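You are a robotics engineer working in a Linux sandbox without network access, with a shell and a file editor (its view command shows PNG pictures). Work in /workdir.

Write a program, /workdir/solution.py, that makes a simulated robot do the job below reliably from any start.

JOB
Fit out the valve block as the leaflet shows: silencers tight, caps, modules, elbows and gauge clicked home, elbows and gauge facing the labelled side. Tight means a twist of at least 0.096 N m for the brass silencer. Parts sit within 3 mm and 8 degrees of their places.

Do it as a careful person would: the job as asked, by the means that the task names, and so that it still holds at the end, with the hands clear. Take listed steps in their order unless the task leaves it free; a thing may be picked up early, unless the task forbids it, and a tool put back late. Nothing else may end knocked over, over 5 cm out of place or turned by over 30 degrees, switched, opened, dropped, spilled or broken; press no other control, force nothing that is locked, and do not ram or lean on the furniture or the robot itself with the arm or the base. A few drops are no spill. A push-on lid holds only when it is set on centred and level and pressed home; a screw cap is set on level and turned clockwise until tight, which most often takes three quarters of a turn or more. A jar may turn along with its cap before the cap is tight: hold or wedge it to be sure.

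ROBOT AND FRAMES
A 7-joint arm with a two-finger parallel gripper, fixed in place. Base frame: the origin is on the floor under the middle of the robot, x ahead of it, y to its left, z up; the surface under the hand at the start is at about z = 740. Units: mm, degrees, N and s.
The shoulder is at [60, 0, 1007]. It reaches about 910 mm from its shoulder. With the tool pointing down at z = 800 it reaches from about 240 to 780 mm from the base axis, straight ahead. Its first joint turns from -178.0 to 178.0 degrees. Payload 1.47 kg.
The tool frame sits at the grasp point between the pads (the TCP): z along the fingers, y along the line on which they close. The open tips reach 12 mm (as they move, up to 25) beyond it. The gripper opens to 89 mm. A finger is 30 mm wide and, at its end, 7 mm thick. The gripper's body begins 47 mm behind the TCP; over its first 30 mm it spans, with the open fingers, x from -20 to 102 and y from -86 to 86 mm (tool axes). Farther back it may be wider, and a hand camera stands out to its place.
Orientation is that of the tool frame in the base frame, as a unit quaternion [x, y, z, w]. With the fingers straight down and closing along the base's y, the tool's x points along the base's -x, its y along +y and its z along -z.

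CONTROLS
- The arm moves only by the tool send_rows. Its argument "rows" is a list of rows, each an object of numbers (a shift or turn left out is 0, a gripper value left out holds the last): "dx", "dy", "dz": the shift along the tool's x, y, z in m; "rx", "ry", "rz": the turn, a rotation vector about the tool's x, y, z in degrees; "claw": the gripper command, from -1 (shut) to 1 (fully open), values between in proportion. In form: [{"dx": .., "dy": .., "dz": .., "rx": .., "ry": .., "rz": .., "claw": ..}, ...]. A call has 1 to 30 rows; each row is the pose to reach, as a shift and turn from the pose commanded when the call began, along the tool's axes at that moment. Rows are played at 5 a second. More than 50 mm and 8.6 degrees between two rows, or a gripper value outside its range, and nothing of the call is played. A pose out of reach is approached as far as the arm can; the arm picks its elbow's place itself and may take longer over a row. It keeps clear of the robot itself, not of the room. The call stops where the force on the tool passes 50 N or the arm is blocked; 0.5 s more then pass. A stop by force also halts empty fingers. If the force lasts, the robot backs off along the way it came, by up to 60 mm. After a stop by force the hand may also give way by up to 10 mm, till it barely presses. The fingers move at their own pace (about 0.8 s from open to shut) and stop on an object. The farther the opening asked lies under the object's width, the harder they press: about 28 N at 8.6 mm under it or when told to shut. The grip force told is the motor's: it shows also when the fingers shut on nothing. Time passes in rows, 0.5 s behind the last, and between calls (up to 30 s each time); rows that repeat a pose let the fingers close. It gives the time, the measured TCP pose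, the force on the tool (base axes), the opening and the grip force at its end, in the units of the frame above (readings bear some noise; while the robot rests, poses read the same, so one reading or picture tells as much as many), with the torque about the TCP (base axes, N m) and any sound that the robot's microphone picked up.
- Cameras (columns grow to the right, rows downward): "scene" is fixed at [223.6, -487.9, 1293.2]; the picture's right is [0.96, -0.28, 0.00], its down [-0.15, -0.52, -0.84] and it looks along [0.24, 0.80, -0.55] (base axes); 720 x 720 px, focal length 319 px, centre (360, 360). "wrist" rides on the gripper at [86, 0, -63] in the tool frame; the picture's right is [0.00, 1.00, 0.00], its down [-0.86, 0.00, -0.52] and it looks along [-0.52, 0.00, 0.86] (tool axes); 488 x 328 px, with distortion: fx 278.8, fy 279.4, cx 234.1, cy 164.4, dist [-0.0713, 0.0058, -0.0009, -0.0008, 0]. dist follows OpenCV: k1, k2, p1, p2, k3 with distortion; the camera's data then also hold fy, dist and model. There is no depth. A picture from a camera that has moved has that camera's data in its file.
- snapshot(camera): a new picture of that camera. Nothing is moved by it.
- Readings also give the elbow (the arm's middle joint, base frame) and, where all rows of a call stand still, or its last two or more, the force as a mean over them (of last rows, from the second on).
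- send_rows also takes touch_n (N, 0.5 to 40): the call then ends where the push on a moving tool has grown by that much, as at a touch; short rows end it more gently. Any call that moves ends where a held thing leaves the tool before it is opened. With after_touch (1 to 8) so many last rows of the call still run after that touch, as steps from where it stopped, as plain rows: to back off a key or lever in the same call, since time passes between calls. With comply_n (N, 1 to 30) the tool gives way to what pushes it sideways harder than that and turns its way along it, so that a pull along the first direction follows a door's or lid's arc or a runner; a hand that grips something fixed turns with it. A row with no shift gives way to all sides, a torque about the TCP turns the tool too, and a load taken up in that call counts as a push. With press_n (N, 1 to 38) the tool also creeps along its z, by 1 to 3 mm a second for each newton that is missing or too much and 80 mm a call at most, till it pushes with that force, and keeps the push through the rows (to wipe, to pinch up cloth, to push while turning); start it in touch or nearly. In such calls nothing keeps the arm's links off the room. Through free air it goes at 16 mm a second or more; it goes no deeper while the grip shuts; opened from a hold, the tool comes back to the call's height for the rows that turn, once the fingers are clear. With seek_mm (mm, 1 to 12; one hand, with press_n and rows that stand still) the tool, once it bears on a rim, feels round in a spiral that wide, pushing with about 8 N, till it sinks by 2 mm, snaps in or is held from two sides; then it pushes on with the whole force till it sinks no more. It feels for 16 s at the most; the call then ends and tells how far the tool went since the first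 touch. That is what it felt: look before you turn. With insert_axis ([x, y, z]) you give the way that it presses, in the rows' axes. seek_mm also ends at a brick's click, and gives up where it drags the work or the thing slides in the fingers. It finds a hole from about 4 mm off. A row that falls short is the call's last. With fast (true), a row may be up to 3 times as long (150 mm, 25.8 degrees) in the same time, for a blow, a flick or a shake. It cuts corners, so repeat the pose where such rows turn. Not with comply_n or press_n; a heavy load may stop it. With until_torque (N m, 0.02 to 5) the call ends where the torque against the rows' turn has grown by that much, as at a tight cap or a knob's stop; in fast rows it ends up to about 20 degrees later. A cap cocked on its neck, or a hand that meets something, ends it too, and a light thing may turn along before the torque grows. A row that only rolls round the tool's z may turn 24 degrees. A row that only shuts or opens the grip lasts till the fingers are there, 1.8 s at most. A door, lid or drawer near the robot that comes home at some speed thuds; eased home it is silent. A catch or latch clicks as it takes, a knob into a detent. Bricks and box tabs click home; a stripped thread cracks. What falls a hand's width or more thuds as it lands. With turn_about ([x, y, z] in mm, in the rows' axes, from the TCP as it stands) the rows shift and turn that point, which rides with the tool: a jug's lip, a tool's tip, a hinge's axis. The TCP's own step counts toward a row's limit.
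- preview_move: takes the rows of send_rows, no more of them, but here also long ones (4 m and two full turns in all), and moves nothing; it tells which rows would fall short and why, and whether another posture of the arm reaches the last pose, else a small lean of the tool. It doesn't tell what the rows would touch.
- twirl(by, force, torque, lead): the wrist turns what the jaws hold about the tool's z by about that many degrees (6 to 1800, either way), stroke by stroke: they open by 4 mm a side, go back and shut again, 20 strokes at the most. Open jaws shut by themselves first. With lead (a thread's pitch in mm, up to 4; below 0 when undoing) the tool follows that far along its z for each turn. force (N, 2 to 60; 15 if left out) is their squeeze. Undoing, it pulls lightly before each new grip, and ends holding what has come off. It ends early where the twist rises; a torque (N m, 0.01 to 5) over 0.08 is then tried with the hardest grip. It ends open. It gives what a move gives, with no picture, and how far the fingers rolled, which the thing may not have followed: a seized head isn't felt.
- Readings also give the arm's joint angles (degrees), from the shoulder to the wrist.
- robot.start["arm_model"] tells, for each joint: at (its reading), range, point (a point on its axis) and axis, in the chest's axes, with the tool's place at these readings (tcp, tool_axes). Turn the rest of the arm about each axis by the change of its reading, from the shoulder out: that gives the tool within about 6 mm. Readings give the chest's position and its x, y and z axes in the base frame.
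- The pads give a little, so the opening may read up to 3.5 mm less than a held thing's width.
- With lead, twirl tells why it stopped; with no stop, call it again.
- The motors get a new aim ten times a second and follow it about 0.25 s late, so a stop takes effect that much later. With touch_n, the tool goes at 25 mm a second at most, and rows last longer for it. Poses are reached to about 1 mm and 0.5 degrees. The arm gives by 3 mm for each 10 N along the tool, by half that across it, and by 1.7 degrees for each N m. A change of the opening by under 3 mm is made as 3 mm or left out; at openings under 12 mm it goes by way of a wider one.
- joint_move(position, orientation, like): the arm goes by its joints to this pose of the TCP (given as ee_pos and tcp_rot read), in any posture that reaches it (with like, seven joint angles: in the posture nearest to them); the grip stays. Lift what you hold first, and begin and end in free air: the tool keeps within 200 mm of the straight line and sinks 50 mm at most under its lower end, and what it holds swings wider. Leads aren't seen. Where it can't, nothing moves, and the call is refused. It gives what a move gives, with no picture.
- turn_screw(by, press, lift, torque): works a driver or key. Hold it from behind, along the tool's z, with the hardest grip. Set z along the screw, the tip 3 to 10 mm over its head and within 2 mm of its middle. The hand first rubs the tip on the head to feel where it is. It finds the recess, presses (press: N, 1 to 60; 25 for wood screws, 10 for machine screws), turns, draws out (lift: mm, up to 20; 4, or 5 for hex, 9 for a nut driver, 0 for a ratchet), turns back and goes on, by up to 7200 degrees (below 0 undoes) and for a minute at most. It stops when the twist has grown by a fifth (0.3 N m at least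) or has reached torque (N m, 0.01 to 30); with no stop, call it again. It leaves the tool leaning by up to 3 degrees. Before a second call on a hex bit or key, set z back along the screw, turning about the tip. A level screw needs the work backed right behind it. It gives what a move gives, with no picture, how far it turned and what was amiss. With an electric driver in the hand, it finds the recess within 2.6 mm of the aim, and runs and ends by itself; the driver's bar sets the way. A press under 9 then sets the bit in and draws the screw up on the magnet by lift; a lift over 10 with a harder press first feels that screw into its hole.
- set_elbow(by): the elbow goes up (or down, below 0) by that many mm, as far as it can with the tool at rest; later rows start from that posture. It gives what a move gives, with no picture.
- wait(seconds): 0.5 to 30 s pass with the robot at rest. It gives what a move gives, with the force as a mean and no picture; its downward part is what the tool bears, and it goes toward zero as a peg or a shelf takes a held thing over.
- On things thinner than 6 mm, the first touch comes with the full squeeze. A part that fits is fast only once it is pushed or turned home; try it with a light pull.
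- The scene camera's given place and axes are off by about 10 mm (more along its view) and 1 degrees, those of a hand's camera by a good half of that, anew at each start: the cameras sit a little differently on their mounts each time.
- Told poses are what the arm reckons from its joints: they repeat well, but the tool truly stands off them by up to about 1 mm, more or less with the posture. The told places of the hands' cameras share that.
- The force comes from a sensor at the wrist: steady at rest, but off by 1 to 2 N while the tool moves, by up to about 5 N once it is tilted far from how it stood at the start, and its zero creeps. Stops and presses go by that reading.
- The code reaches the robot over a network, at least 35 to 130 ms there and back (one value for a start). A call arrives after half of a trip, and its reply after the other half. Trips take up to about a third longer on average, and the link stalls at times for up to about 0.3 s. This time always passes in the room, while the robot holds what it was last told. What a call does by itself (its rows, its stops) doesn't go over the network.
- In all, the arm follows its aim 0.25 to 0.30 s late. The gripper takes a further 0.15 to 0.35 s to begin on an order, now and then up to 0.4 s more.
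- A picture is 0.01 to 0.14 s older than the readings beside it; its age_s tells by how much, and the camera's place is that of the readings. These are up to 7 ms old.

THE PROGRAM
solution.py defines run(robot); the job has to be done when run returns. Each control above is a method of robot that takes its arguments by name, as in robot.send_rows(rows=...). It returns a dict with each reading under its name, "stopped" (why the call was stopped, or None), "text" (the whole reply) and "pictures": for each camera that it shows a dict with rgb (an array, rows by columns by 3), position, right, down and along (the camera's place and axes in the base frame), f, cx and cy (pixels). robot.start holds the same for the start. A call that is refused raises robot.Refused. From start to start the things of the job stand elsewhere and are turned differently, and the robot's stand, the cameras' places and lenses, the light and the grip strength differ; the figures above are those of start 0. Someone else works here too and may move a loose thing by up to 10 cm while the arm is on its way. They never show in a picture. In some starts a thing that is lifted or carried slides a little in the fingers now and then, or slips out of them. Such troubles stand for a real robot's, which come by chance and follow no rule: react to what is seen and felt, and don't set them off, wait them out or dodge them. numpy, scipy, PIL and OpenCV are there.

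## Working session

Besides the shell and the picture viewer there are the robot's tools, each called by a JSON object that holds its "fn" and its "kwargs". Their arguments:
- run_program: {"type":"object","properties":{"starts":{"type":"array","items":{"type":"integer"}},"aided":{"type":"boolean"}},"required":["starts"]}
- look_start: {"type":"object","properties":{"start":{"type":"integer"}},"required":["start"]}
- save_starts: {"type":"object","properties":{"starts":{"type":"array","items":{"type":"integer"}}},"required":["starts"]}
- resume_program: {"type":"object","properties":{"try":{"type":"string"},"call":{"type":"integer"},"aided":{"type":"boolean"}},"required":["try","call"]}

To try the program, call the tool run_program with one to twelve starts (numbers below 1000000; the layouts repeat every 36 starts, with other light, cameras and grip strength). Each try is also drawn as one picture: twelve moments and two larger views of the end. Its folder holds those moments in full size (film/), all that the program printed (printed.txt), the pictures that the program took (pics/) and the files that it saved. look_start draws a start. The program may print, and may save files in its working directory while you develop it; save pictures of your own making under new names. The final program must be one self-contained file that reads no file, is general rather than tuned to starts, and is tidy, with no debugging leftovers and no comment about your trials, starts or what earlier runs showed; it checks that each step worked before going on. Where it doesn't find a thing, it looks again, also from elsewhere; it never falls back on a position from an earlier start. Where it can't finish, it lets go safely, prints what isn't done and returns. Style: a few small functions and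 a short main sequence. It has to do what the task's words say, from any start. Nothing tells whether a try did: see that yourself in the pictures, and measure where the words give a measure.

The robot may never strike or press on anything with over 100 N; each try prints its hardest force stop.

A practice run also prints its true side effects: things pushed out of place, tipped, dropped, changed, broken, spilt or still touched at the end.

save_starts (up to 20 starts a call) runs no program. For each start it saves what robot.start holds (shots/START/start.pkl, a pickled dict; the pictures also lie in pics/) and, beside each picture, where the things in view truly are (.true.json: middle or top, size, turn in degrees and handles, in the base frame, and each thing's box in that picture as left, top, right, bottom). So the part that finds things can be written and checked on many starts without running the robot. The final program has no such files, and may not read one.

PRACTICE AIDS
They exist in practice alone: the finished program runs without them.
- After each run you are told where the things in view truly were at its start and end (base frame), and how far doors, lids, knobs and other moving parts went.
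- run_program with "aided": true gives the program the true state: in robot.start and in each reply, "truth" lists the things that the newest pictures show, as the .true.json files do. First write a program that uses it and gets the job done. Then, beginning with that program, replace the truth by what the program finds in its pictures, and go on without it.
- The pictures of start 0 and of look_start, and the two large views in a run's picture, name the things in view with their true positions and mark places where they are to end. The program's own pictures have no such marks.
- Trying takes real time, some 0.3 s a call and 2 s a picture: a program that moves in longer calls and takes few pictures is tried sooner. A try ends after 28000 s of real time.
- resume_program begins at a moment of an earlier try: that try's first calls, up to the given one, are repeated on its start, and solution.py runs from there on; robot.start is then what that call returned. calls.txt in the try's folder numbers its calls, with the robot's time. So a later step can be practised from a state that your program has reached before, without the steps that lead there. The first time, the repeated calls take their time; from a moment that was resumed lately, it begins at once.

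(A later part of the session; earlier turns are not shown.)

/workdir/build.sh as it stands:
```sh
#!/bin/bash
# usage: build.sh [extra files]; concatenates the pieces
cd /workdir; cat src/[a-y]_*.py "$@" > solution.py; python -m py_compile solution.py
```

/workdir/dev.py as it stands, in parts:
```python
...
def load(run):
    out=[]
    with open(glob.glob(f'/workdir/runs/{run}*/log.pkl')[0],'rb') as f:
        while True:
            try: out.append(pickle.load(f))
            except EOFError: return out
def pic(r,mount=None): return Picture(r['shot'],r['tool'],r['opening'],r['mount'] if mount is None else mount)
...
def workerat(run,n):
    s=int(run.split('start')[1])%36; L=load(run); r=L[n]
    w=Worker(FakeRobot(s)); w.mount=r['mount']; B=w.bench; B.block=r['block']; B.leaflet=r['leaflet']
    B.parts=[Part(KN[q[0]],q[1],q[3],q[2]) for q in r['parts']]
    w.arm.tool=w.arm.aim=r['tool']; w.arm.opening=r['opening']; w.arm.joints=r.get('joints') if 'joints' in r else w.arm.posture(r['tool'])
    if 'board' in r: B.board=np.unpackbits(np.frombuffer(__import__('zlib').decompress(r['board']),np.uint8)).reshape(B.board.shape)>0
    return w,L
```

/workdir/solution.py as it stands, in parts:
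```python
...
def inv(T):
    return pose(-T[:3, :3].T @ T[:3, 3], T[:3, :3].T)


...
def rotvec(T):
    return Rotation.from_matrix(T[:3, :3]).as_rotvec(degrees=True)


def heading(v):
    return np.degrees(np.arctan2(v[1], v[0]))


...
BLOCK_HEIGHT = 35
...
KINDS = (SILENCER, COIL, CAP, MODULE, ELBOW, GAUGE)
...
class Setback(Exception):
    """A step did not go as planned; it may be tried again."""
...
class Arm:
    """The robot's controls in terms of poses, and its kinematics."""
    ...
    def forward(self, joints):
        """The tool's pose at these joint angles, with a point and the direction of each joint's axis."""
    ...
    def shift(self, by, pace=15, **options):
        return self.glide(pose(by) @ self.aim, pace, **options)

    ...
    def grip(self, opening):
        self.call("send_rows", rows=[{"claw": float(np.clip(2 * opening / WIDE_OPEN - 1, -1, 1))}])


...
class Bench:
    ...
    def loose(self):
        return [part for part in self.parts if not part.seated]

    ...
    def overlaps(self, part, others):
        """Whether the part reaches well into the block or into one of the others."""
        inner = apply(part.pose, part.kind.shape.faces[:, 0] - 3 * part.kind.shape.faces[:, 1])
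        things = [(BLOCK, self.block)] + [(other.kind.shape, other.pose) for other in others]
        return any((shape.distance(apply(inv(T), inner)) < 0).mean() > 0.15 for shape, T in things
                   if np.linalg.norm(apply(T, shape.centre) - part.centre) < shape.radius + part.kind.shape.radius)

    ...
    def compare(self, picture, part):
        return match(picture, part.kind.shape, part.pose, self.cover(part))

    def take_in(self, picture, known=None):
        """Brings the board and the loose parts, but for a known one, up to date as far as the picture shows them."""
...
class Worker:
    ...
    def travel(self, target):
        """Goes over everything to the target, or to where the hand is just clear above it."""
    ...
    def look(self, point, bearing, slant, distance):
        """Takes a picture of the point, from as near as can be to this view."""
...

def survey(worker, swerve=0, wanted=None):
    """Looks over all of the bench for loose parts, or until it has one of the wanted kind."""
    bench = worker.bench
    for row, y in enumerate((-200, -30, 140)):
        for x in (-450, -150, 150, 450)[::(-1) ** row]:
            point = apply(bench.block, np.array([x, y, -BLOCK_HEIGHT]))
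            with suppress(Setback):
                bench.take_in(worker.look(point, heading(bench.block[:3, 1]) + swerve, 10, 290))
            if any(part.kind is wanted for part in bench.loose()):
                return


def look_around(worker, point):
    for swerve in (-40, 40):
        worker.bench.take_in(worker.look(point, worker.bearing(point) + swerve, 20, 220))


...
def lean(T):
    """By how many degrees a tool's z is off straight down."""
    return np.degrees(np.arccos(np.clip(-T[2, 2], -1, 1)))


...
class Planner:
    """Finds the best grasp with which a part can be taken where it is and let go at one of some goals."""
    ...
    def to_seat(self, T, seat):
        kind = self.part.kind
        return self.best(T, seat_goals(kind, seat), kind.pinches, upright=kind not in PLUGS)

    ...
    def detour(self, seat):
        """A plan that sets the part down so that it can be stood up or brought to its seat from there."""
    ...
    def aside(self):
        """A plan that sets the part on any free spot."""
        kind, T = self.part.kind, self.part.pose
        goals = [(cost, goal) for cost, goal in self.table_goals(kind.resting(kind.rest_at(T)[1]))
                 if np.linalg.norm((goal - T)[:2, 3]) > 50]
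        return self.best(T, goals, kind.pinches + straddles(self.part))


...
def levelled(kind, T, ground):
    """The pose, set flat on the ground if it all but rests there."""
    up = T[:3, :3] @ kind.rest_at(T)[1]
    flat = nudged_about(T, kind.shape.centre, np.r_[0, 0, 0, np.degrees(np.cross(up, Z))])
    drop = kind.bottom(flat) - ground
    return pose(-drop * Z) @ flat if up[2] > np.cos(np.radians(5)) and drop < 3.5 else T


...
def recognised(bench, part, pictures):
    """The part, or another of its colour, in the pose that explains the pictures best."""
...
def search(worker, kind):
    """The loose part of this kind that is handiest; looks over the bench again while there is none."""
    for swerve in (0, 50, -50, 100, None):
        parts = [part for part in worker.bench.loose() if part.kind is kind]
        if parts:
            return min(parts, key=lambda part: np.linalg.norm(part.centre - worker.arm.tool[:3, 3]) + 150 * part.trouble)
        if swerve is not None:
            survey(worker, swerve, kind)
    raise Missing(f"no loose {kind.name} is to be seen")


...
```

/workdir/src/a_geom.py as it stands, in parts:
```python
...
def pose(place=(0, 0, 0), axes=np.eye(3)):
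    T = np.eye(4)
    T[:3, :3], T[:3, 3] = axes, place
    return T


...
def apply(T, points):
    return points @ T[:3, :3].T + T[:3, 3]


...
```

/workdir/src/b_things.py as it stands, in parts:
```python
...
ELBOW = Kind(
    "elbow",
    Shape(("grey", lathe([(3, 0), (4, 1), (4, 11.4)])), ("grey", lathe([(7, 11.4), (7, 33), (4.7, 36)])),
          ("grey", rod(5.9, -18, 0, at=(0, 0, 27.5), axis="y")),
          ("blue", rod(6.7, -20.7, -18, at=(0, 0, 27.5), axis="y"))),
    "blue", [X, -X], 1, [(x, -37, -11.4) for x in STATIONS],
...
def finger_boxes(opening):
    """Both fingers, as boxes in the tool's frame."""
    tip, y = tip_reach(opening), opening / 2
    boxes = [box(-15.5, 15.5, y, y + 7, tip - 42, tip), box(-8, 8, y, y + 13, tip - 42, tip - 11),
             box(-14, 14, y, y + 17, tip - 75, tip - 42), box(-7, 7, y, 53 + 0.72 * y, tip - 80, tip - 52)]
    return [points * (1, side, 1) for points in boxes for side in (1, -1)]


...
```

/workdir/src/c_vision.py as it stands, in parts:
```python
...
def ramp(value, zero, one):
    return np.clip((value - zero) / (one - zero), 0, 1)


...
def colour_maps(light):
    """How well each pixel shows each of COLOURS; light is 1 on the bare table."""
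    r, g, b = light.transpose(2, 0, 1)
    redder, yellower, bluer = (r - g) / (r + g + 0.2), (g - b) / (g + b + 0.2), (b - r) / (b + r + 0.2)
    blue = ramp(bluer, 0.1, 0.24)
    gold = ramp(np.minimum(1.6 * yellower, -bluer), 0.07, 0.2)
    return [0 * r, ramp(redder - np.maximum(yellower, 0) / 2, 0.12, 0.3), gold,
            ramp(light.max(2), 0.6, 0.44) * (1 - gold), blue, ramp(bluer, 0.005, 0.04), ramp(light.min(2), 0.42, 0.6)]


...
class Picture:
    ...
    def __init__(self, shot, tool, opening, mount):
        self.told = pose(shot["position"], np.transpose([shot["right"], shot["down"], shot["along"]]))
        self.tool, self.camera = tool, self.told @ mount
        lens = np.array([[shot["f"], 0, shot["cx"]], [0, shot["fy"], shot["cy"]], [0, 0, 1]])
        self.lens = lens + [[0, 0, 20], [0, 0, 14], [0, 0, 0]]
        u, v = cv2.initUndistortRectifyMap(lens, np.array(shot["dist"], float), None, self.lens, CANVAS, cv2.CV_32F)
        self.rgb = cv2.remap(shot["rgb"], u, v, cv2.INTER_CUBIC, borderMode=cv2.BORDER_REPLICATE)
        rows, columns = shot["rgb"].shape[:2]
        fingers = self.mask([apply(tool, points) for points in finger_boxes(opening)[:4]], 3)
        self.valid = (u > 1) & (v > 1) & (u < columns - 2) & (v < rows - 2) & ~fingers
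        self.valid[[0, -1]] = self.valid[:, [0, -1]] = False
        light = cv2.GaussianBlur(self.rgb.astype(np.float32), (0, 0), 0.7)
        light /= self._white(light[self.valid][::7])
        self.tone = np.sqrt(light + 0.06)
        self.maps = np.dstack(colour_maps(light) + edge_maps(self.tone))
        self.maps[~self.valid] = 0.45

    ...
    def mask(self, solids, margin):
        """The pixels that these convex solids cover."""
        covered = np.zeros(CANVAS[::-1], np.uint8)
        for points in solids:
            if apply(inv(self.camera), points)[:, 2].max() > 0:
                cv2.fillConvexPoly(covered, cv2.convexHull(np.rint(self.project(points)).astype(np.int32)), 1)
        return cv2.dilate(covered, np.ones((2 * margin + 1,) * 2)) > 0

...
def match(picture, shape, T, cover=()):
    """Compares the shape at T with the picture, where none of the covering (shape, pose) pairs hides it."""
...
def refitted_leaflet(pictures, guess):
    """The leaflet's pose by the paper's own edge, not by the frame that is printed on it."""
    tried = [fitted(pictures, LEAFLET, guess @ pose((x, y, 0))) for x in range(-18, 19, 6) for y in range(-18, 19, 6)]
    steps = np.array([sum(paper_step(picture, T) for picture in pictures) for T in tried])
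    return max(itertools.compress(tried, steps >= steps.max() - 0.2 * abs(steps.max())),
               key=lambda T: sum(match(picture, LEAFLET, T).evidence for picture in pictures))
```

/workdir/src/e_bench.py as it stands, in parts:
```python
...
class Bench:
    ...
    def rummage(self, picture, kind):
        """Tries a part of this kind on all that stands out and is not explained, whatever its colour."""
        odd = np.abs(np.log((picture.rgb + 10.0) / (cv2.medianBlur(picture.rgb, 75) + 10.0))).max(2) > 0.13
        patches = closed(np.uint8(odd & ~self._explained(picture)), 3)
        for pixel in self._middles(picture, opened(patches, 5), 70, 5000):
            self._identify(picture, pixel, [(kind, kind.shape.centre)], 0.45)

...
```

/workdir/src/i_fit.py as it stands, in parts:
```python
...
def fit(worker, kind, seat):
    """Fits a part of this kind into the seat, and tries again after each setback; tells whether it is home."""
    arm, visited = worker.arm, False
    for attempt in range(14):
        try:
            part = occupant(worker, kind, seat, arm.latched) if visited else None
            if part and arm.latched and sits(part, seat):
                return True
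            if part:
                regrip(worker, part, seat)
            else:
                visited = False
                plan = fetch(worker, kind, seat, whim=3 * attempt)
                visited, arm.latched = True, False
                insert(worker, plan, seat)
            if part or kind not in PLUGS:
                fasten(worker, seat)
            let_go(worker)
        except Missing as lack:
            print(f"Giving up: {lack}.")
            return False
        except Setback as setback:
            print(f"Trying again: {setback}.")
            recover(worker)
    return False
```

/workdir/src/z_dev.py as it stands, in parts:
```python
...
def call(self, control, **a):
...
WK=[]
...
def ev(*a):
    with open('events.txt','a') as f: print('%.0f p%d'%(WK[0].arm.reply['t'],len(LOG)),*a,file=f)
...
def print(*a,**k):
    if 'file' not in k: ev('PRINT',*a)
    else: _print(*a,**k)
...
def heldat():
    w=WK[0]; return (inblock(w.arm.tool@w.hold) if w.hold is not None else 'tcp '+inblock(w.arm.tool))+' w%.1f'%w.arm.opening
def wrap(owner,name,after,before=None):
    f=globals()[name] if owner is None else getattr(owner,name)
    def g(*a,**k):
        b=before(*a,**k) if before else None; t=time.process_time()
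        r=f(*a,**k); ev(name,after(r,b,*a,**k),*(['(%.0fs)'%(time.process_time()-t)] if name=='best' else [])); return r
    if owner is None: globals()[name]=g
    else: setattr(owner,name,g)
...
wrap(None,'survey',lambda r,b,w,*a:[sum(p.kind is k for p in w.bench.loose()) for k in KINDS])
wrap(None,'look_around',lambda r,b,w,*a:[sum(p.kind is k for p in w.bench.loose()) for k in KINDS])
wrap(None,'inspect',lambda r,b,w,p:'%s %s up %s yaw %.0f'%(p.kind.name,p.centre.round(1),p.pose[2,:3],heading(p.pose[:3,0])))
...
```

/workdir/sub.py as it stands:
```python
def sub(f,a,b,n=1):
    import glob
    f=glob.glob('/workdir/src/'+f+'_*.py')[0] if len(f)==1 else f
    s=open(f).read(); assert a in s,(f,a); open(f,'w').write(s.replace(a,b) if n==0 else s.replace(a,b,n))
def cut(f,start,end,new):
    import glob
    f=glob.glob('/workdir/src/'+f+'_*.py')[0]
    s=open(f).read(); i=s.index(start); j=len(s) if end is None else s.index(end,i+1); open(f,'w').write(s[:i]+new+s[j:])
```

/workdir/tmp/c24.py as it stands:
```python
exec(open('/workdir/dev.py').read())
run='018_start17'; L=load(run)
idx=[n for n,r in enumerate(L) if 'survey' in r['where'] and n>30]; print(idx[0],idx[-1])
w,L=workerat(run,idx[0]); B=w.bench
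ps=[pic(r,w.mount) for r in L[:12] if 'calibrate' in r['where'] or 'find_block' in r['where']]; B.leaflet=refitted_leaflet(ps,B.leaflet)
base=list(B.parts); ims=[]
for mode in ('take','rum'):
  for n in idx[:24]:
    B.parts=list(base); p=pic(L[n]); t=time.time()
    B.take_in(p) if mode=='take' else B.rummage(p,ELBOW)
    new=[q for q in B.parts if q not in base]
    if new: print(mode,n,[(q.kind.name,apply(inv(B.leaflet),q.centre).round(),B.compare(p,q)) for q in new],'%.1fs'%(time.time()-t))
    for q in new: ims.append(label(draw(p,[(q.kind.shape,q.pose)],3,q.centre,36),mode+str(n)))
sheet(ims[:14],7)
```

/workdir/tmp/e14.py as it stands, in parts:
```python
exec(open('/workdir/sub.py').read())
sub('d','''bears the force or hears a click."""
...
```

View /workdir/tmp/a.png

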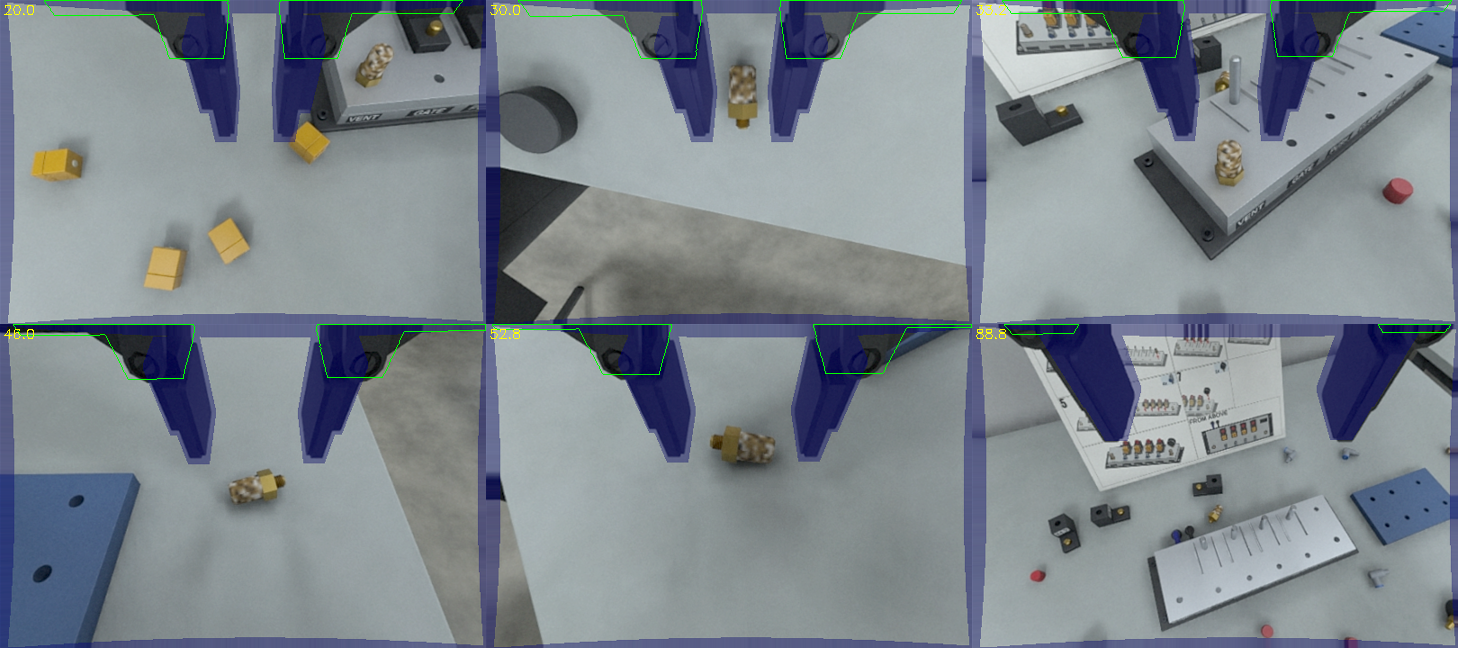

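```bash
cd /workdir && cat > tmp/c26.py <<'EOF'
exec(open('/workdir/dev.py').read())
out=[]
for s in (6,7,10,12,13,14,15,16,17):
    L=load(f'018_start{s}'); v=[]
    for n,r in enumerate(L[:-3]):
        if 'inspect' in r['where'][-3:] or 'occupant' in r['where'][-3:]:
            for q in L[n+2]['parts']:
                if q[0]=='elbow':
                    p=None
                    c=apply(q[1],ELBOW.shape.centre); cam=pose(r['shot']['position'])
                    if np.linalg.norm(c-cam[:3,3])<200:
                        p=pic(r); m=match(p,ELBOW.shape,q[1])
                        if m.visible>0.9 and m.outline>0.4: v.append(m.colour)
    print(s,len(v),np.percentile(v,[0,10,50]).round(2))
EOF
python3 tmp/c26.py > tmp/o1.txt; cat > tmp/e15.py <<'EOF'
exec(open('/workdir/sub.py').read())
sub('c','''    return [0 * r, ramp(redder - np.maximum(yellower, 0) / 2, 0.12, 0.3), gold,
            ramp(light.max(2), 0.6, 0.44) * (1 - gold), blue, ramp(bluer, 0.005, 0.04), ramp(light.min(2), 0.42, 0.6)]
''','''    grey = ramp(bluer, 0.005, 0.04) * ramp(bluer, 0.26, 0.18) * ramp(light.max(2), 0.35, 0.5)
    return [0 * r, ramp(redder - np.maximum(yellower, 0) / 2, 0.12, 0.3), gold,
            ramp(light.max(2), 0.6, 0.44) * (1 - gold), blue, grey, ramp(light.min(2), 0.42, 0.6)]
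''')
sub('c','''        fingers = self.mask([apply(tool, points) for points in finger_boxes(opening)[:4]], 3)
''','''        boxes = [apply(tool, points) for points in finger_boxes(opening)]
        fingers = self.mask(boxes[:4] + [np.vstack(boxes[side::2]) for side in (4, 5)], 3)
''')
EOF
python3 tmp/e15.py; python3 tmp/c26.py > tmp/o2.txt & python3 tmp/c24.py | sed 's/np.float64//g; s/\([0-9]\.[0-9][0-9]\)[0-9]*/\1/g'; wait; paste tmp/o1.txt tmp/o2.txt
```

```text
166 213
take 175 [('elbow', array([-99., -12.,   7.]), Match(evidence=(153.76), colour=(0.74), outline=(0.48), visible=(0.99)))] 0.2s
rum 175 [('elbow', array([-101.,  -11.,    7.]), Match(evidence=(64.25), colour=(0.63), outline=(0.45), visible=(0.99)))] 1.0s
6 36 [0.59 0.71 0.86]	6 36 [0.57 0.7  0.84]
7 37 [0.62 0.74 0.86]	7 37 [0.61 0.73 0.85]
10 40 [0.61 0.76 0.85]	10 40 [0.61 0.75 0.84]
12 37 [0.77 0.8  0.9 ]	12 37 [0.76 0.79 0.89]
13 41 [0.64 0.79 0.87]	13 41 [0.58 0.77 0.87]
14 37 [0.67 0.75 0.85]	14 37 [0.66 0.75 0.85]
15 46 [0.69 0.79 0.89]	15 46 [0.68 0.78 0.88]
16 41 [0.63 0.79 0.85]	16 41 [0.62 0.79 0.85]
17 26 [0.76 0.83 0.89]	17 26 [0.72 0.82 0.88]
```

```bash
cd /workdir && cat > tmp/e16.py <<'EOF'
exec(open('/workdir/sub.py').read())
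cut('f','def survey','def look_around','''def bench_views(worker, swerve, close=False):
    """Pictures of all of the bench; if asked, first close ones of the block from several sides."""
    views = [(x, 0, side, 25, 200) for x in (-110, 0, 110) for side in (-90, 0, 90)] if close else []
    views += [(x, y, 0, 10, 290) for row, y in enumerate((-200, -30, 140)) for x in (-450, -150, 150, 450)[::(-1) ** row]]
    block = worker.bench.block
    for x, y, side, slant, distance in views:
        with suppress(Setback):
            yield worker.look(apply(block, np.array([x, y, -BLOCK_HEIGHT])), heading(block[:3, 1]) + swerve + side, slant, distance)


def survey(worker, swerve=0, wanted=None):
    """Looks over all of the bench for loose parts, or until it has one of the wanted kind."""
    for picture in bench_views(worker, swerve):
        worker.bench.take_in(picture)
        if any(part.kind is wanted for part in worker.bench.loose()):
            return


def comb(worker, swerve, wanted):
    """Looks for a part that is partly hidden or doesn't show its colour."""
    for picture in bench_views(worker, swerve, close=True):
        worker.bench.take_in(picture)
        worker.bench.rummage(picture, wanted)


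''')
cut('i','    for swerve in (0, 50, -50, 100, None):','    raise Missing','''    for look, swerve in ((survey, 0), (survey, 50), (comb, -45), (comb, 90), (comb, 20), (None, 0)):
        parts = [part for part in worker.bench.loose() if part.kind is kind]
        if parts:
            return min(parts, key=lambda part: np.linalg.norm(part.centre - worker.arm.tool[:3, 3]) + 150 * part.trouble)
        if look:
            look(worker, swerve, kind)
''')
sub('z',"wrap(None,'look_around'","wrap(None,'comb',lambda r,b,w,*a:[sum(p.kind is k for p in w.bench.loose()) for k in KINDS])\nwrap(None,'look_around'")
EOF
python3 tmp/e16.py; cat > tmp/c27.py <<'EOF'
exec(open('/workdir/dev.py').read())
run='018_start17'; w,L=workerat(run,166); B=w.bench
ps=[pic(r,w.mount) for r in L[:12] if 'calibrate' in r['where'] or 'find_block' in r['where']]; B.leaflet=refitted_leaflet(ps,B.leaflet)
B.take_in(pic(L[175])); part=[q for q in B.loose() if q.kind is ELBOW][0]
ps=[pic(L[175]),pic(L[184])]; B.parts.remove(part); part=recognised(B,part,ps); part.pose=levelled(ELBOW,part.pose,B.table); B.parts.append(part)
print(inv(B.leaflet)@part.pose, [B.compare(p,part) for p in ps], B.overlaps(part,[]))
seat=B.block@pose(ELBOW.seats[3]); P=Planner(w,part)
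def show(n,p,t): print(n,p and ('%.0f'%p.cost,p.pinch.width,p.pinch.sure,lean(part.pose@p.grasp).round(),(inv(B.leaflet)@part.pose@p.grasp)[:3,3],(inv(B.block)@p.goal)[:3,3]),'%.1fs'%(time.time()-t))
t=time.time(); show('seat',P.to_seat(part.pose,seat),t)
t=time.time(); show('detour',P.detour(seat),t)
t=time.time(); show('aside',P.aside(),t)
EOF
python3 tmp/c27.py| sed 's/np.float64//g; s/\([0-9]\.[0-9][0-9]\)[0-9]*/\1/g'
cat > src/z_drop.py <<'EOF'


# ---- DEV drops
RNG=np.random.default_rng(int(time.time()*1000)%100000+__import__('os').getpid())
ARMED=[]
def dropnow(arm,to=None):
    ev('DROP',WK[0].held.kind.name,heldat(),'moving' if to is not None else 'still')
    rows=[{'claw':float(2*(arm.opening+9)/89-1)}]
    if to is not None:
        way=inv(arm.aim)@to; n=int(max(np.linalg.norm(way[:3,3])/35,np.linalg.norm(rotvec(way))/8))+1; st=np.r_[way[:3,3]/1e3,rotvec(way)]/n
        rows=[dict(zip(("dx","dy","dz","rx","ry","rz"),(st*k).tolist()),**rows[0]) for k in range(1,n+1)]
    r=arm.call('send_rows',rows=rows); arm.aim=arm.tool
    arm.call('wait',seconds=0.5); arm.grip(0)
    raise Setback('dev drop')
_swing=Arm.swing
def swing(self,goal):
    if ARMED and ARMED[0]=='way' and abs(goal-self.joints).max()>8:
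        ARMED.clear(); f=RNG.uniform(0,1); s=self.joints
        _swing(self,s+(goal-s)*f)
        length=np.linalg.norm((self.forward(goal)[0]-self.forward(s)[0])[:3,3])
        g=min(1,f+min(110/length,35/abs(goal-s).max()))
        dropnow(self,self.forward(s+(goal-s)*g)[0] if RNG.random()<0.6 else None)
    _swing(self,goal)
Arm.swing=swing
_carry=carry
def carry(worker,plan,height):
    ARMED.clear()
    if RNG.random()<0.35: ARMED.append(RNG.choice(['lift','way','way','way','over']))
    try:
        if ARMED and ARMED[0]=='lift':
            worker.arm.shift(RNG.uniform(15,60)*Z); dropnow(worker.arm)
        if ARMED and ARMED[0]=='over':
            worker.travel(pose(height * Z) @ plan.goal @ inv(worker.hold)); dropnow(worker.arm)
        return _carry(worker,plan,height)
    finally: ARMED.clear()
_fit=fit
def fit(*a): _fit(*a); return True
EOF
./build.sh src/z_dev.py src/z_drop.py; python3 -c "import ast;ast.parse(open('solution.py').read())"; cp solution.py tmp/sol_019.py
```

```text
[[ -0.01   0.17  -0.98 -79.71]
 [  0.47  -0.87  -0.16 -18.2 ]
 [ -0.88  -0.47  -0.07  13.7 ]
 [  0.     0.     0.     1.  ]] [Match(evidence=(127.92), colour=(0.64), outline=(0.50), visible=(0.96)), Match(evidence=(124.27), colour=(0.70), outline=(0.56), visible=(0.48))] False
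seat None 0.0s
detour ('66', (37.87), False, (25.0), array([-98.05, -27.14,  32.3 ]), array([-298.01,  -10.84,  -28.  ])) 12.7s
aside ('33', (37.87), False, (25.0), array([-98.05, -27.14,  32.3 ]), array([-288.7 ,  -14.41,  -28.  ])) 9.5s
```

{"fn": "run_program", "kwargs": {"starts": [18,19,36,37,38,39,40,41,44,45]}}

```text
start 18: the program ran to its end; ended at 4297 s after 2408 calls; force stops 0; side effects: none; picture: runs/019_start18/film.png
truly, at the start (base frame, mm): valve coil middle [509.0, 209.0, 757.0], turned -106.0 degrees; valve coil middle [284.0, 214.0, 757.0], turned -78.0 degrees; valve coil middle [556.0, 14.0, 757.0], turned 157.0 degrees; valve coil middle [297.0, -138.0, 757.0], turned -16.0 degrees; brass silencer middle [284.0, -281.0, 749.0], turned 86.0 degrees; brass silencer middle [362.0, -606.0, 749.0], turned -97.0 degrees; coil cap middle [457.0, 144.0, 747.0], turned 17.0 degrees; coil cap middle [446.0, 79.0, 747.0], turned 120.0 degrees; coil cap middle [346.0, -93.0, 747.0], turned -104.0 degrees; coil cap middle [535.0, -156.0, 747.0], turned 179.0 degrees; indicator module middle [410.0, 257.0, 750.0], turned 64.0 degrees; indicator module middle [546.0, 109.0, 750.0], turned -114.0 degrees; indicator module middle [283.0, 298.0, 750.0], turned 102.0 degrees; indicator module middle [258.0, 49.0, 750.0], turned -38.0 degrees; air elbow middle [557.0, -271.0, 747.0], turned -114.0 degrees; air elbow middle [549.0, -385.0, 747.0], turned -172.0 degrees
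truly, at the end (base frame, mm): valve coil middle [459.0, -124.0, 793.0], turned -90.0 degrees; valve coil middle [459.0, -176.0, 793.0], turned -89.0 degrees; valve coil middle [459.0, -72.0, 793.0], turned -90.0 degrees; valve coil middle [459.0, -228.0, 793.0], turned -90.0 degrees; brass silencer middle [410.0, -288.0, 787.0], turned -180.0 degrees; brass silencer middle [410.0, -12.0, 787.0], turned -180.0 degrees; coil cap middle [474.0, -228.0, 817.0], turned -143.0 degrees; coil cap middle [474.0, -176.0, 817.0], turned 153.0 degrees; coil cap middle [474.0, -124.0, 817.0], turned -59.0 degrees; coil cap middle [474.0, -72.0, 817.0], turned -118.0 degrees; indicator module middle [442.0, -176.0, 799.0], turned 0.0 degrees; indicator module middle [442.0, -123.0, 799.0], turned 90.0 degrees; indicator module middle [442.0, -229.0, 799.0], turned 0.0 degrees; indicator module middle [442.0, -72.0, 799.0], turned 90.0 degrees; air elbow middle [396.0, -124.0, 782.0], turned -91.0 degrees; air elbow middle [396.0, -176.0, 782.0], turned -90.0 degrees

start 19: the program ran to its end; ended at 8325 s after 4192 calls; force stops 0; side effects: vb cap on the floor; picture: runs/019_start19/film.png
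truly, at the start (base frame, mm): valve coil middle [597.0, 345.0, 757.0], turned 38.0 degrees; valve coil middle [660.0, 241.0, 757.0], turned -100.0 degrees; valve coil middle [406.0, 274.0, 757.0], turned -96.0 degrees; valve coil middle [323.0, 225.0, 757.0], turned 141.0 degrees; brass silencer middle [620.0, -83.0, 749.0], turned -76.0 degrees; brass silencer middle [278.0, -137.0, 749.0], turned -130.0 degrees; coil cap middle [237.0, 18.0, 747.0], turned 23.0 degrees; coil cap middle [329.0, 116.0, 747.0], turned 94.0 degrees; coil cap middle [343.0, 18.0, 747.0], turned 74.0 degrees; coil cap middle [262.0, 130.0, 747.0], turned 13.0 degrees; indicator module middle [534.0, 415.0, 750.0], turned -178.0 degrees; indicator module middle [272.0, -76.0, 750.0], turned 47.0 degrees; indicator module middle [435.0, 334.0, 750.0], turned 84.0 degrees; indicator module middle [439.0, 196.0, 750.0], turned -63.0 degrees; air elbow middle [326.0, -61.0, 747.0], turned 6.0 degrees; air elbow middle [311.0, -205.0, 747.0], turned 158.0 degrees
truly, at the end (base frame, mm): valve coil middle [459.0, -128.0, 793.0], turned -90.0 degrees; valve coil middle [459.0, -76.0, 793.0], turned -90.0 degrees; valve coil middle [459.0, -24.0, 793.0], turned -90.0 degrees; valve coil middle [459.0, 28.0, 793.0], turned -90.0 degrees; brass silencer middle [410.0, -188.0, 787.0], turned -180.0 degrees; brass silencer middle [410.0, 88.0, 787.0], turned -179.0 degrees; coil cap middle [474.0, -24.0, 817.0], turned 87.0 degrees; coil cap middle [474.0, -128.0, 817.0], turned -173.0 degrees; coil cap middle [474.0, 28.0, 817.0], turned 89.0 degrees; indicator module middle [442.0, -76.0, 799.0], turned 0.0 degrees; indicator module middle [442.0, 27.0, 799.0], turned 180.0 degrees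; indicator module middle [442.0, -24.0, 799.0], turned -90.0 degrees; indicator module middle [442.0, -128.0, 799.0], turned 0.0 degrees; air elbow middle [396.0, -76.0, 782.0], turned -90.0 degrees; air elbow middle [396.0, 28.0, 782.0], turned -89.0 degrees; air elbow middle [396.0, -24.0, 782.0], turned -89.0 degrees

start 36: the program ran to its end; ended at 4950 s after 2876 calls; force stops 0; side effects: none; picture: runs/019_start36/film.png
truly, at the start (base frame, mm): valve coil middle [190.0, 449.0, 757.0], turned -127.0 degrees; valve coil middle [103.0, 413.0, 757.0], turned -129.0 degrees; valve coil middle [535.0, 430.0, 757.0], turned 42.0 degrees; valve coil middle [286.0, 250.0, 757.0], turned -59.0 degrees; brass silencer middle [518.0, -51.0, 749.0], turned 20.0 degrees; brass silencer middle [785.0, 249.0, 749.0], turned -148.0 degrees; coil cap middle [70.0, 503.0, 747.0], turned -111.0 degrees; coil cap middle [274.0, 435.0, 747.0], turned 164.0 degrees; coil cap middle [263.0, 364.0, 747.0], turned -91.0 degrees; coil cap middle [165.0, 601.0, 747.0], turned 85.0 degrees; indicator module middle [146.0, 342.0, 750.0], turned 159.0 degrees; indicator module middle [406.0, 177.0, 750.0], turned -4.0 degrees; indicator module middle [428.0, 84.0, 750.0], turned -23.0 degrees; indicator module middle [258.0, 293.0, 750.0], turned -129.0 degrees; air elbow middle [598.0, 331.0, 747.0], turned -131.0 degrees; air elbow middle [333.0, 148.0, 747.0], turned -64.0 degrees
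truly, at the end (base frame, mm): valve coil middle [448.0, 343.0, 793.0], turned -45.0 degrees; valve coil middle [485.0, 306.0, 793.0], turned -45.0 degrees; valve coil middle [411.0, 380.0, 793.0], turned -44.0 degrees; valve coil middle [521.0, 269.0, 793.0], turned -45.0 degrees; brass silencer middle [529.0, 192.0, 787.0], turned -135.0 degrees; brass silencer middle [334.0, 387.0, 787.0], turned 105.0 degrees; coil cap middle [532.0, 280.0, 817.0], turned -60.0 degrees; coil cap middle [422.0, 390.0, 817.0], turned -153.0 degrees; coil cap middle [458.0, 353.0, 817.0], turned 84.0 degrees; coil cap middle [495.0, 316.0, 817.0], turned 120.0 degrees; indicator module middle [509.0, 257.0, 799.0], turned 45.0 degrees; indicator module middle [399.0, 367.0, 799.0], turned -135.0 degrees; indicator module middle [473.0, 294.0, 799.0], turned 135.0 degrees; indicator module middle [435.0, 331.0, 799.0], turned 46.0 degrees; air elbow middle [477.0, 225.0, 782.0], turned -46.0 degrees; air elbow middle [403.0, 299.0, 782.0], turned -45.0 degrees

start 37: the program ran to its end; ended at 8945 s after 4921 calls; force stops 0; side effects: none; picture: runs/019_start37/film.png
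truly, at the start (base frame, mm): valve coil middle [613.0, 296.0, 757.0], turned 30.0 degrees; valve coil middle [318.0, 257.0, 757.0], turned 33.0 degrees; valve coil middle [599.0, -39.0, 757.0], turned 64.0 degrees; valve coil middle [409.0, 239.0, 757.0], turned 105.0 degrees; brass silencer middle [647.0, -340.0, 749.0], turned 32.0 degrees; brass silencer middle [501.0, -237.0, 753.0], turned 21.0 degrees; coil cap middle [456.0, 394.0, 747.0], turned -82.0 degrees; coil cap middle [416.0, 21.0, 747.0], turned -153.0 degrees; coil cap middle [512.0, 186.0, 747.0], turned 148.0 degrees; coil cap middle [399.0, -71.0, 747.0], turned -3.0 degrees; indicator module middle [569.0, 226.0, 750.0], turned 90.0 degrees; indicator module middle [440.0, 176.0, 750.0], turned -6.0 degrees; indicator module middle [376.0, 67.0, 750.0], turned 102.0 degrees; indicator module middle [304.0, 53.0, 750.0], turned 108.0 degrees; air elbow middle [286.0, -111.0, 747.0], turned 77.0 degrees; air elbow middle [296.0, -179.0, 747.0], turned -105.0 degrees
truly, at the end (base frame, mm): valve coil middle [509.0, 28.0, 793.0], turned -90.0 degrees; valve coil middle [509.0, -76.0, 793.0], turned -90.0 degrees; valve coil middle [673.0, 54.0, 773.0], turned 159.0 degrees; valve coil middle [509.0, -24.0, 793.0], turned -91.0 degrees; brass silencer middle [460.0, -188.0, 787.0], turned -179.0 degrees; brass silencer middle [460.0, 88.0, 787.0], turned -116.0 degrees; coil cap middle [524.0, -128.0, 817.0], turned -179.0 degrees; coil cap middle [524.0, -24.0, 817.0], turned -162.0 degrees; coil cap middle [524.0, -76.0, 817.0], turned 148.0 degrees; coil cap middle [524.0, 28.0, 817.0], turned 15.0 degrees; indicator module middle [492.0, -75.0, 799.0], turned 90.0 degrees; indicator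 module middle [480.0, -129.0, 786.0], turned 32.0 degrees; indicator module middle [492.0, 29.0, 799.0], turned -89.0 degrees; indicator module middle [492.0, -23.0, 799.0], turned -179.0 degrees; air elbow middle [446.0, -24.0, 782.0], turned -89.0 degrees; air elbow middle [446.0, 28.0, 782.0], turned -88.0 degrees

start 38: the program ran to its end; ended at 4939 s after 2921 calls; force stops 0; side effects: vb cap on the floor; vb elbow on the floor; picture: runs/019_start38/film.png
truly, at the start (base frame, mm): valve coil middle [462.0, 92.0, 757.0], turned -61.0 degrees; valve coil middle [576.0, -77.0, 757.0], turned 104.0 degrees; valve coil middle [588.0, 322.0, 757.0], turned 101.0 degrees; valve coil middle [380.0, 365.0, 757.0], turned -146.0 degrees; brass silencer middle [257.0, -277.0, 749.0], turned -178.0 degrees; brass silencer middle [291.0, -387.0, 749.0], turned 126.0 degrees; coil cap middle [359.0, 119.0, 747.0], turned -9.0 degrees; coil cap middle [314.0, -29.0, 747.0], turned 26.0 degrees; coil cap middle [354.0, 61.0, 747.0], turned 26.0 degrees; indicator module middle [252.0, 156.0, 750.0], turned -55.0 degrees; indicator module middle [426.0, 163.0, 750.0], turned 64.0 degrees; indicator module middle [321.0, -85.0, 750.0], turned 138.0 degrees; indicator module middle [646.0, 127.0, 750.0], turned 66.0 degrees; air elbow middle [641.0, -386.0, 747.0], turned 44.0 degrees; air elbow middle [331.0, -218.0, 747.0], turned 111.0 degrees; air elbow middle [528.0, -347.0, 747.0], turned -125.0 degrees
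truly, at the end (base frame, mm): valve coil middle [459.0, -124.0, 793.0], turned -91.0 degrees; valve coil middle [459.0, -72.0, 793.0], turned -90.0 degrees; valve coil middle [459.0, -176.0, 793.0], turned -90.0 degrees; valve coil middle [459.0, -228.0, 793.0], turned -90.0 degrees; brass silencer middle [410.0, -288.0, 787.0], turned -180.0 degrees; brass silencer middle [410.0, -12.0, 787.0], turned -59.0 degrees; coil cap middle [474.0, -124.0, 817.0], turned 50.0 degrees; coil cap middle [474.0, -72.0, 817.0], turned -11.0 degrees; coil cap middle [474.0, -176.0, 817.0], turned -31.0 degrees; indicator module middle [442.0, -228.0, 799.0], turned -90.0 degrees; indicator module middle [442.0, -124.0, 799.0], turned 90.0 degrees; indicator module middle [442.0, -72.0, 799.0], turned 90.0 degrees; indicator module middle [442.0, -176.0, 799.0], turned 90.0 degrees; air elbow middle [396.0, -176.0, 782.0], turned -91.0 degrees; air elbow middle [396.0, -72.0, 782.0], turned -89.0 degrees; air elbow middle [396.0, -124.0, 782.0], turned -91.0 degrees

start 39: the program ran to its end; ended at 7475 s after 4322 calls; force stops 0; side effects: vb cap on the floor; vb elbow on the floor; picture: runs/019_start39/film.png
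truly, at the start (base frame, mm): valve coil middle [321.0, 609.0, 757.0], turned -19.0 degrees; valve coil middle [399.0, 674.0, 757.0], turned 114.0 degrees; valve coil middle [276.0, 669.0, 757.0], turned -20.0 degrees; valve coil middle [256.0, 756.0, 757.0], turned 52.0 degrees; brass silencer middle [734.0, 39.0, 749.0], turned -147.0 degrees; brass silencer middle [480.0, 258.0, 749.0], turned -36.0 degrees; coil cap middle [517.0, 542.0, 747.0], turned -176.0 degrees; coil cap middle [205.0, 395.0, 747.0], turned 169.0 degrees; coil cap middle [272.0, 512.0, 747.0], turned -40.0 degrees; coil cap middle [374.0, 370.0, 747.0], turned -133.0 degrees; indicator module middle [354.0, 302.0, 750.0], turned 143.0 degrees; indicator module middle [319.0, 436.0, 750.0], turned -14.0 degrees; indicator module middle [243.0, 435.0, 750.0], turned -130.0 degrees; indicator module middle [67.0, 584.0, 750.0], turned 125.0 degrees; air elbow middle [329.0, 346.0, 747.0], turned 125.0 degrees; air elbow middle [580.0, 111.0, 747.0], turned -72.0 degrees
truly, at the end (base frame, mm): valve coil middle [446.0, 485.0, 793.0], turned -46.0 degrees; valve coil middle [483.0, 449.0, 793.0], turned -45.0 degrees; valve coil middle [520.0, 412.0, 793.0], turned -45.0 degrees; valve coil middle [557.0, 376.0, 793.0], turned -45.0 degrees; brass silencer middle [369.0, 493.0, 787.0], turned -139.0 degrees; brass silencer middle [564.0, 298.0, 787.0], turned -136.0 degrees; coil cap middle [494.0, 460.0, 817.0], turned -149.0 degrees; coil cap middle [530.0, 423.0, 817.0], turned 3.0 degrees; coil cap middle [457.0, 496.0, 817.0], turned 26.0 degrees; indicator module middle [434.0, 473.0, 799.0], turned 135.0 degrees; indicator module middle [471.0, 437.0, 799.0], turned 45.0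 degrees; indicator module middle [508.0, 400.0, 799.0], turned 135.0 degrees; indicator module middle [545.0, 364.0, 799.0], turned -45.0 degrees; air elbow middle [439.0, 405.0, 782.0], turned -45.0 degrees; air elbow middle [402.0, 441.0, 782.0], turned -46.0 degrees; air elbow middle [475.0, 368.0, 782.0], turned -44.0 degrees

start 40: the program ran to its end; ended at 10812 s after 5441 calls; force stops 0; side effects: vb cap on the floor; picture: runs/019_start40/film.png
truly, at the start (base frame, mm): valve coil middle [143.0, 485.0, 757.0], turned 75.0 degrees; valve coil middle [232.0, 715.0, 757.0], turned -40.0 degrees; valve coil middle [177.0, 582.0, 757.0], turned -136.0 degrees; valve coil middle [336.0, 236.0, 757.0], turned -33.0 degrees; brass silencer middle [369.0, 173.0, 749.0], turned 36.0 degrees; brass silencer middle [430.0, 206.0, 749.0], turned -143.0 degrees; coil cap middle [209.0, 445.0, 747.0], turned -107.0 degrees; coil cap middle [353.0, 597.0, 747.0], turned -121.0 degrees; coil cap middle [294.0, 358.0, 747.0], turned -117.0 degrees; coil cap middle [445.0, 258.0, 747.0], turned 24.0 degrees; indicator module middle [267.0, 533.0, 750.0], turned -142.0 degrees; indicator module middle [100.0, 581.0, 750.0], turned -71.0 degrees; indicator module middle [353.0, 313.0, 750.0], turned -120.0 degrees; indicator module middle [146.0, 675.0, 750.0], turned -143.0 degrees; air elbow middle [511.0, 192.0, 747.0], turned -120.0 degrees; air elbow middle [782.0, 82.0, 747.0], turned 101.0 degrees
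truly, at the end (base frame, mm): valve coil middle [448.0, 414.0, 793.0], turned -45.0 degrees; valve coil middle [521.0, 339.0, 793.0], turned -45.0 degrees; valve coil middle [484.0, 376.0, 793.0], turned -45.0 degrees; valve coil middle [411.0, 450.0, 793.0], turned -44.0 degrees; brass silencer middle [529.0, 263.0, 787.0], turned -135.0 degrees; brass silencer middle [334.0, 458.0, 787.0], turned 45.0 degrees; coil cap middle [422.0, 461.0, 817.0], turned -23.0 degrees; coil cap middle [495.0, 387.0, 817.0], turned 153.0 degrees; coil cap middle [532.0, 351.0, 817.0], turned -144.0 degrees; indicator module middle [473.0, 364.0, 799.0], turned -135.0 degrees; indicator module middle [436.0, 401.0, 799.0], turned -45.0 degrees; indicator module middle [399.0, 438.0, 799.0], turned -135.0 degrees; indicator module middle [509.0, 327.0, 799.0], turned 44.0 degrees; air elbow middle [367.0, 406.0, 782.0], turned -44.0 degrees; air elbow middle [440.0, 332.0, 782.0], turned -45.0 degrees; air elbow middle [535.0, 126.0, 758.0], turned -17.0 degrees

start 41: the program ran to its end; ended at 5613 s after 3326 calls; force stops 0; side effects: none; picture: runs/019_start41/film.png
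truly, at the start (base frame, mm): valve coil middle [299.0, 714.0, 757.0], turned -170.0 degrees; valve coil middle [610.0, 666.0, 757.0], turned 126.0 degrees; valve coil middle [615.0, 574.0, 757.0], turned -70.0 degrees; valve coil middle [568.0, 476.0, 757.0], turned -81.0 degrees; brass silencer middle [700.0, 21.0, 749.0], turned 86.0 degrees; brass silencer middle [672.0, -30.0, 749.0], turned 133.0 degrees; coil cap middle [620.0, 372.0, 747.0], turned -35.0 degrees; coil cap middle [401.0, 709.0, 747.0], turned 48.0 degrees; coil cap middle [373.0, 137.0, 747.0], turned 122.0 degrees; coil cap middle [302.0, 442.0, 747.0], turned -172.0 degrees; indicator module middle [389.0, 607.0, 750.0], turned -91.0 degrees; indicator module middle [376.0, 495.0, 750.0], turned 46.0 degrees; indicator module middle [378.0, 265.0, 750.0], turned 106.0 degrees; indicator module middle [335.0, 337.0, 750.0], turned -171.0 degrees; air elbow middle [563.0, 174.0, 747.0], turned 124.0 degrees; air elbow middle [330.0, -203.0, 747.0], turned -20.0 degrees
truly, at the end (base frame, mm): valve coil middle [509.0, 224.0, 793.0], turned -90.0 degrees; valve coil middle [509.0, 172.0, 793.0], turned -90.0 degrees; valve coil middle [509.0, 276.0, 793.0], turned -91.0 degrees; valve coil middle [509.0, 328.0, 793.0], turned -90.0 degrees; brass silencer middle [460.0, 112.0, 787.0], turned -66.0 degrees; brass silencer middle [460.0, 388.0, 787.0], turned -60.0 degrees; coil cap middle [524.0, 276.0, 817.0], turned -37.0 degrees; coil cap middle [524.0, 224.0, 817.0], turned 49.0 degrees; coil cap middle [524.0, 328.0, 817.0], turned 125.0 degrees; coil cap middle [331.0, 428.0, 747.0], turned 128.0 degrees; indicator module middle [492.0, 172.0, 799.0], turned 90.0 degrees; indicator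 module middle [492.0, 328.0, 799.0], turned -90.0 degrees; indicator module middle [491.0, 276.0, 800.0], turned -90.0 degrees; indicator module middle [492.0, 224.0, 799.0], turned 90.0 degrees; air elbow middle [446.0, 328.0, 782.0], turned -90.0 degrees; air elbow middle [446.0, 172.0, 782.0], turned -91.0 degrees

start 44: the program ran to its end; ended at 4071 s after 2436 calls; force stops 0; side effects: vb lamp on the floor; picture: runs/019_start44/film.png
truly, at the start (base frame, mm): valve coil middle [684.0, 283.0, 757.0], turned -148.0 degrees; valve coil middle [438.0, 294.0, 757.0], turned 173.0 degrees; valve coil middle [505.0, 20.0, 757.0], turned -100.0 degrees; valve coil middle [753.0, 167.0, 757.0], turned 29.0 degrees; brass silencer middle [503.0, -305.0, 749.0], turned -46.0 degrees; brass silencer middle [540.0, -96.0, 749.0], turned -59.0 degrees; coil cap middle [562.0, 257.0, 747.0], turned 135.0 degrees; coil cap middle [590.0, 204.0, 747.0], turned -96.0 degrees; coil cap middle [719.0, -63.0, 747.0], turned -81.0 degrees; coil cap middle [563.0, 394.0, 747.0], turned -125.0 degrees; indicator module middle [752.0, 91.0, 750.0], turned 9.0 degrees; indicator module middle [478.0, -41.0, 750.0], turned -168.0 degrees; indicator module middle [682.0, 126.0, 750.0], turned 34.0 degrees; indicator module middle [511.0, -156.0, 750.0], turned 175.0 degrees; air elbow middle [561.0, -222.0, 747.0], turned -96.0 degrees; air elbow middle [776.0, -82.0, 747.0], turned 148.0 degrees
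truly, at the end (base frame, mm): valve coil middle [659.0, -126.0, 793.0], turned -90.0 degrees; valve coil middle [659.0, -178.0, 793.0], turned -90.0 degrees; valve coil middle [659.0, -22.0, 793.0], turned -90.0 degrees; valve coil middle [659.0, -74.0, 793.0], turned -89.0 degrees; brass silencer middle [610.0, 38.0, 787.0], turned 180.0 degrees; brass silencer middle [610.0, -238.0, 787.0], turned -180.0 degrees; coil cap middle [674.0, -126.0, 817.0], turned 140.0 degrees; coil cap middle [674.0, -74.0, 817.0], turned -48.0 degrees; coil cap middle [674.0, -22.0, 817.0], turned -78.0 degrees; coil cap middle [674.0, -178.0, 817.0], turned -108.0 degrees; indicator module middle [642.0, -126.0, 799.0], turned 90.0 degrees; indicator module middle [642.0, -22.0, 799.0], turned 179.0 degrees; indicator module middle [642.0, -74.0, 799.0], turned 90.0 degrees; indicator module middle [177.0, 172.0, 10.0], turned -151.0 degrees; air elbow middle [596.0, -74.0, 782.0], turned -91.0 degrees; air elbow middle [596.0, -178.0, 782.0], turned -89.0 degrees

start 45: the program ran to its end; ended at 6127 s after 3529 calls; force stops 0; side effects: none; picture: runs/019_start45/film.png
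truly, at the start (base frame, mm): valve coil middle [184.0, 594.0, 757.0], turned 49.0 degrees; valve coil middle [34.0, 464.0, 757.0], turned 70.0 degrees; valve coil middle [151.0, 489.0, 757.0], turned -33.0 degrees; valve coil middle [530.0, 452.0, 757.0], turned 57.0 degrees; brass silencer middle [509.0, 36.0, 749.0], turned -143.0 degrees; brass silencer middle [530.0, -42.0, 749.0], turned 90.0 degrees; coil cap middle [261.0, 367.0, 747.0], turned -99.0 degrees; coil cap middle [269.0, 561.0, 747.0], turned -135.0 degrees; coil cap middle [320.0, 274.0, 747.0], turned -127.0 degrees; coil cap middle [302.0, 416.0, 747.0], turned -79.0 degrees; indicator module middle [435.0, 191.0, 750.0], turned 18.0 degrees; indicator module middle [220.0, 390.0, 750.0], turned 3.0 degrees; indicator module middle [359.0, 226.0, 750.0], turned 96.0 degrees; indicator module middle [458.0, 517.0, 750.0], turned -63.0 degrees; air elbow middle [767.0, 133.0, 747.0], turned 21.0 degrees; air elbow middle [588.0, 371.0, 747.0], turned 159.0 degrees
truly, at the end (base frame, mm): valve coil middle [520.0, 271.0, 793.0], turned -45.0 degrees; valve coil middle [557.0, 234.0, 793.0], turned -45.0 degrees; valve coil middle [483.0, 307.0, 793.0], turned -45.0 degrees; valve coil middle [446.0, 344.0, 793.0], turned -45.0 degrees; brass silencer middle [369.0, 352.0, 787.0], turned -75.0 degrees; brass silencer middle [564.0, 157.0, 787.0], turned 165.0 degrees; coil cap middle [457.0, 355.0, 817.0], turned -47.0 degrees; coil cap middle [530.0, 281.0, 817.0], turned -80.0 degrees; coil cap middle [494.0, 318.0, 817.0], turned -123.0 degrees; coil cap middle [567.0, 245.0, 817.0], turned 158.0 degrees; indicator module middle [471.0, 295.0, 799.0], turned 135.0 degrees; indicator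 module middle [545.0, 222.0, 799.0], turned -45.0 degrees; indicator module middle [434.0, 332.0, 799.0], turned 45.0 degrees; indicator module middle [508.0, 259.0, 799.0], turned 45.0 degrees; air elbow middle [512.0, 190.0, 782.0], turned -45.0 degrees; air elbow middle [402.0, 300.0, 782.0], turned -45.0 degrees
```

```bash
cd /workdir; for d in runs/019_start*; do echo "== $d drops $(grep -c DROP $d/events.txt) slips $(grep -c 'left the tool' $d/events.txt) fails: $(grep 'fit =====.*False' $d/events.txt | awk '{printf "%s@%s ",$5,$1}')"; grep -h -E "PRINT|pop|crack|Traceback|Error" $d/events.txt | grep -v "dev drop\|All parts" | cut -d' ' -f3- | sed 's/PRINT //; s/Trying again: //' | sort | uniq -c | sort -rn | cut -c1-90; done
```

```text
== runs/019_start18 drops 9 slips 0 fails: 
      2 the fingers did not close on the elbow as planned.
      1 there is no way to take the elbow.
      1 the place is not free.
      1 the coil is not where it was seen.
== runs/019_start19 drops 23 slips 3 fails: cap@5736 
      4 no cap can be brought to its seat.
      1 the arm was stopped: stopped in row 3: the held thing left the tool; the commanded
      1 the arm was stopped: stopped in row 2: the held thing left the tool; the commanded
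      1 the arm was stopped on its way: the held thing left the tool; the commanded pose i
== runs/019_start36 drops 19 slips 1 fails: gauge@4944 
      4 the gauge has moved.
      1 the coil has moved.
      1 the arm was stopped on its way: the held thing left the tool; the commanded pose i
      1 ['heard: pop']
== runs/019_start37 drops 32 slips 1 fails: coil@2444 module@5187 elbow@7706 
      5 the module is not where it was seen.
      5 the elbow does not go in.
      3 the gauge does not go in.
      1 the elbow is not where it was seen.
      1 the elbow has moved.
      1 the coil is not where it was seen.
      1 the arm was stopped on its way: the held thing left the tool; the commanded pose i
      1 Giving up: no loose coil is to be seen.
== runs/019_start38 drops 11 slips 1 fails: cap@2346 elbow@4616 
      1 the gauge does not go in.
      1 the arm was stopped on its way: the held thing left the tool; the commanded pose i
      1 Giving up: no loose elbow is to be seen.
      1 Giving up: no loose cap is to be seen.
== runs/019_start39 drops 10 slips 1 fails: cap@2186 elbow@7340 
     14 the elbow is not where it was seen.
      1 the coil is not where it was seen.
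      1 the arm was stopped on its way: the held thing left the tool; the commanded pose i
      1 Giving up: no loose cap is to be seen.
== runs/019_start40 drops 35 slips 0 fails: cap@5782 elbow@10685 
     12 the elbow is not where it was seen.
      3 no cap can be brought to its seat.
== runs/019_start41 drops 28 slips 3 fails: cap@3763 
      3 the arm was stopped on its way: the held thing left the tool; the commanded pose i
      1 the gauge does not go in.
== runs/019_start44 drops 10 slips 0 fails: module@2917 
      1 the gauge is not where it was seen.
      1 the gauge does not go in.
      1 Giving up: no loose module is to be seen.
== runs/019_start45 drops 19 slips 0 fails: 
      8 the elbow is not where it was seen.
      2 the elbow does not go in.
      1 no cap can be brought to its seat.
```

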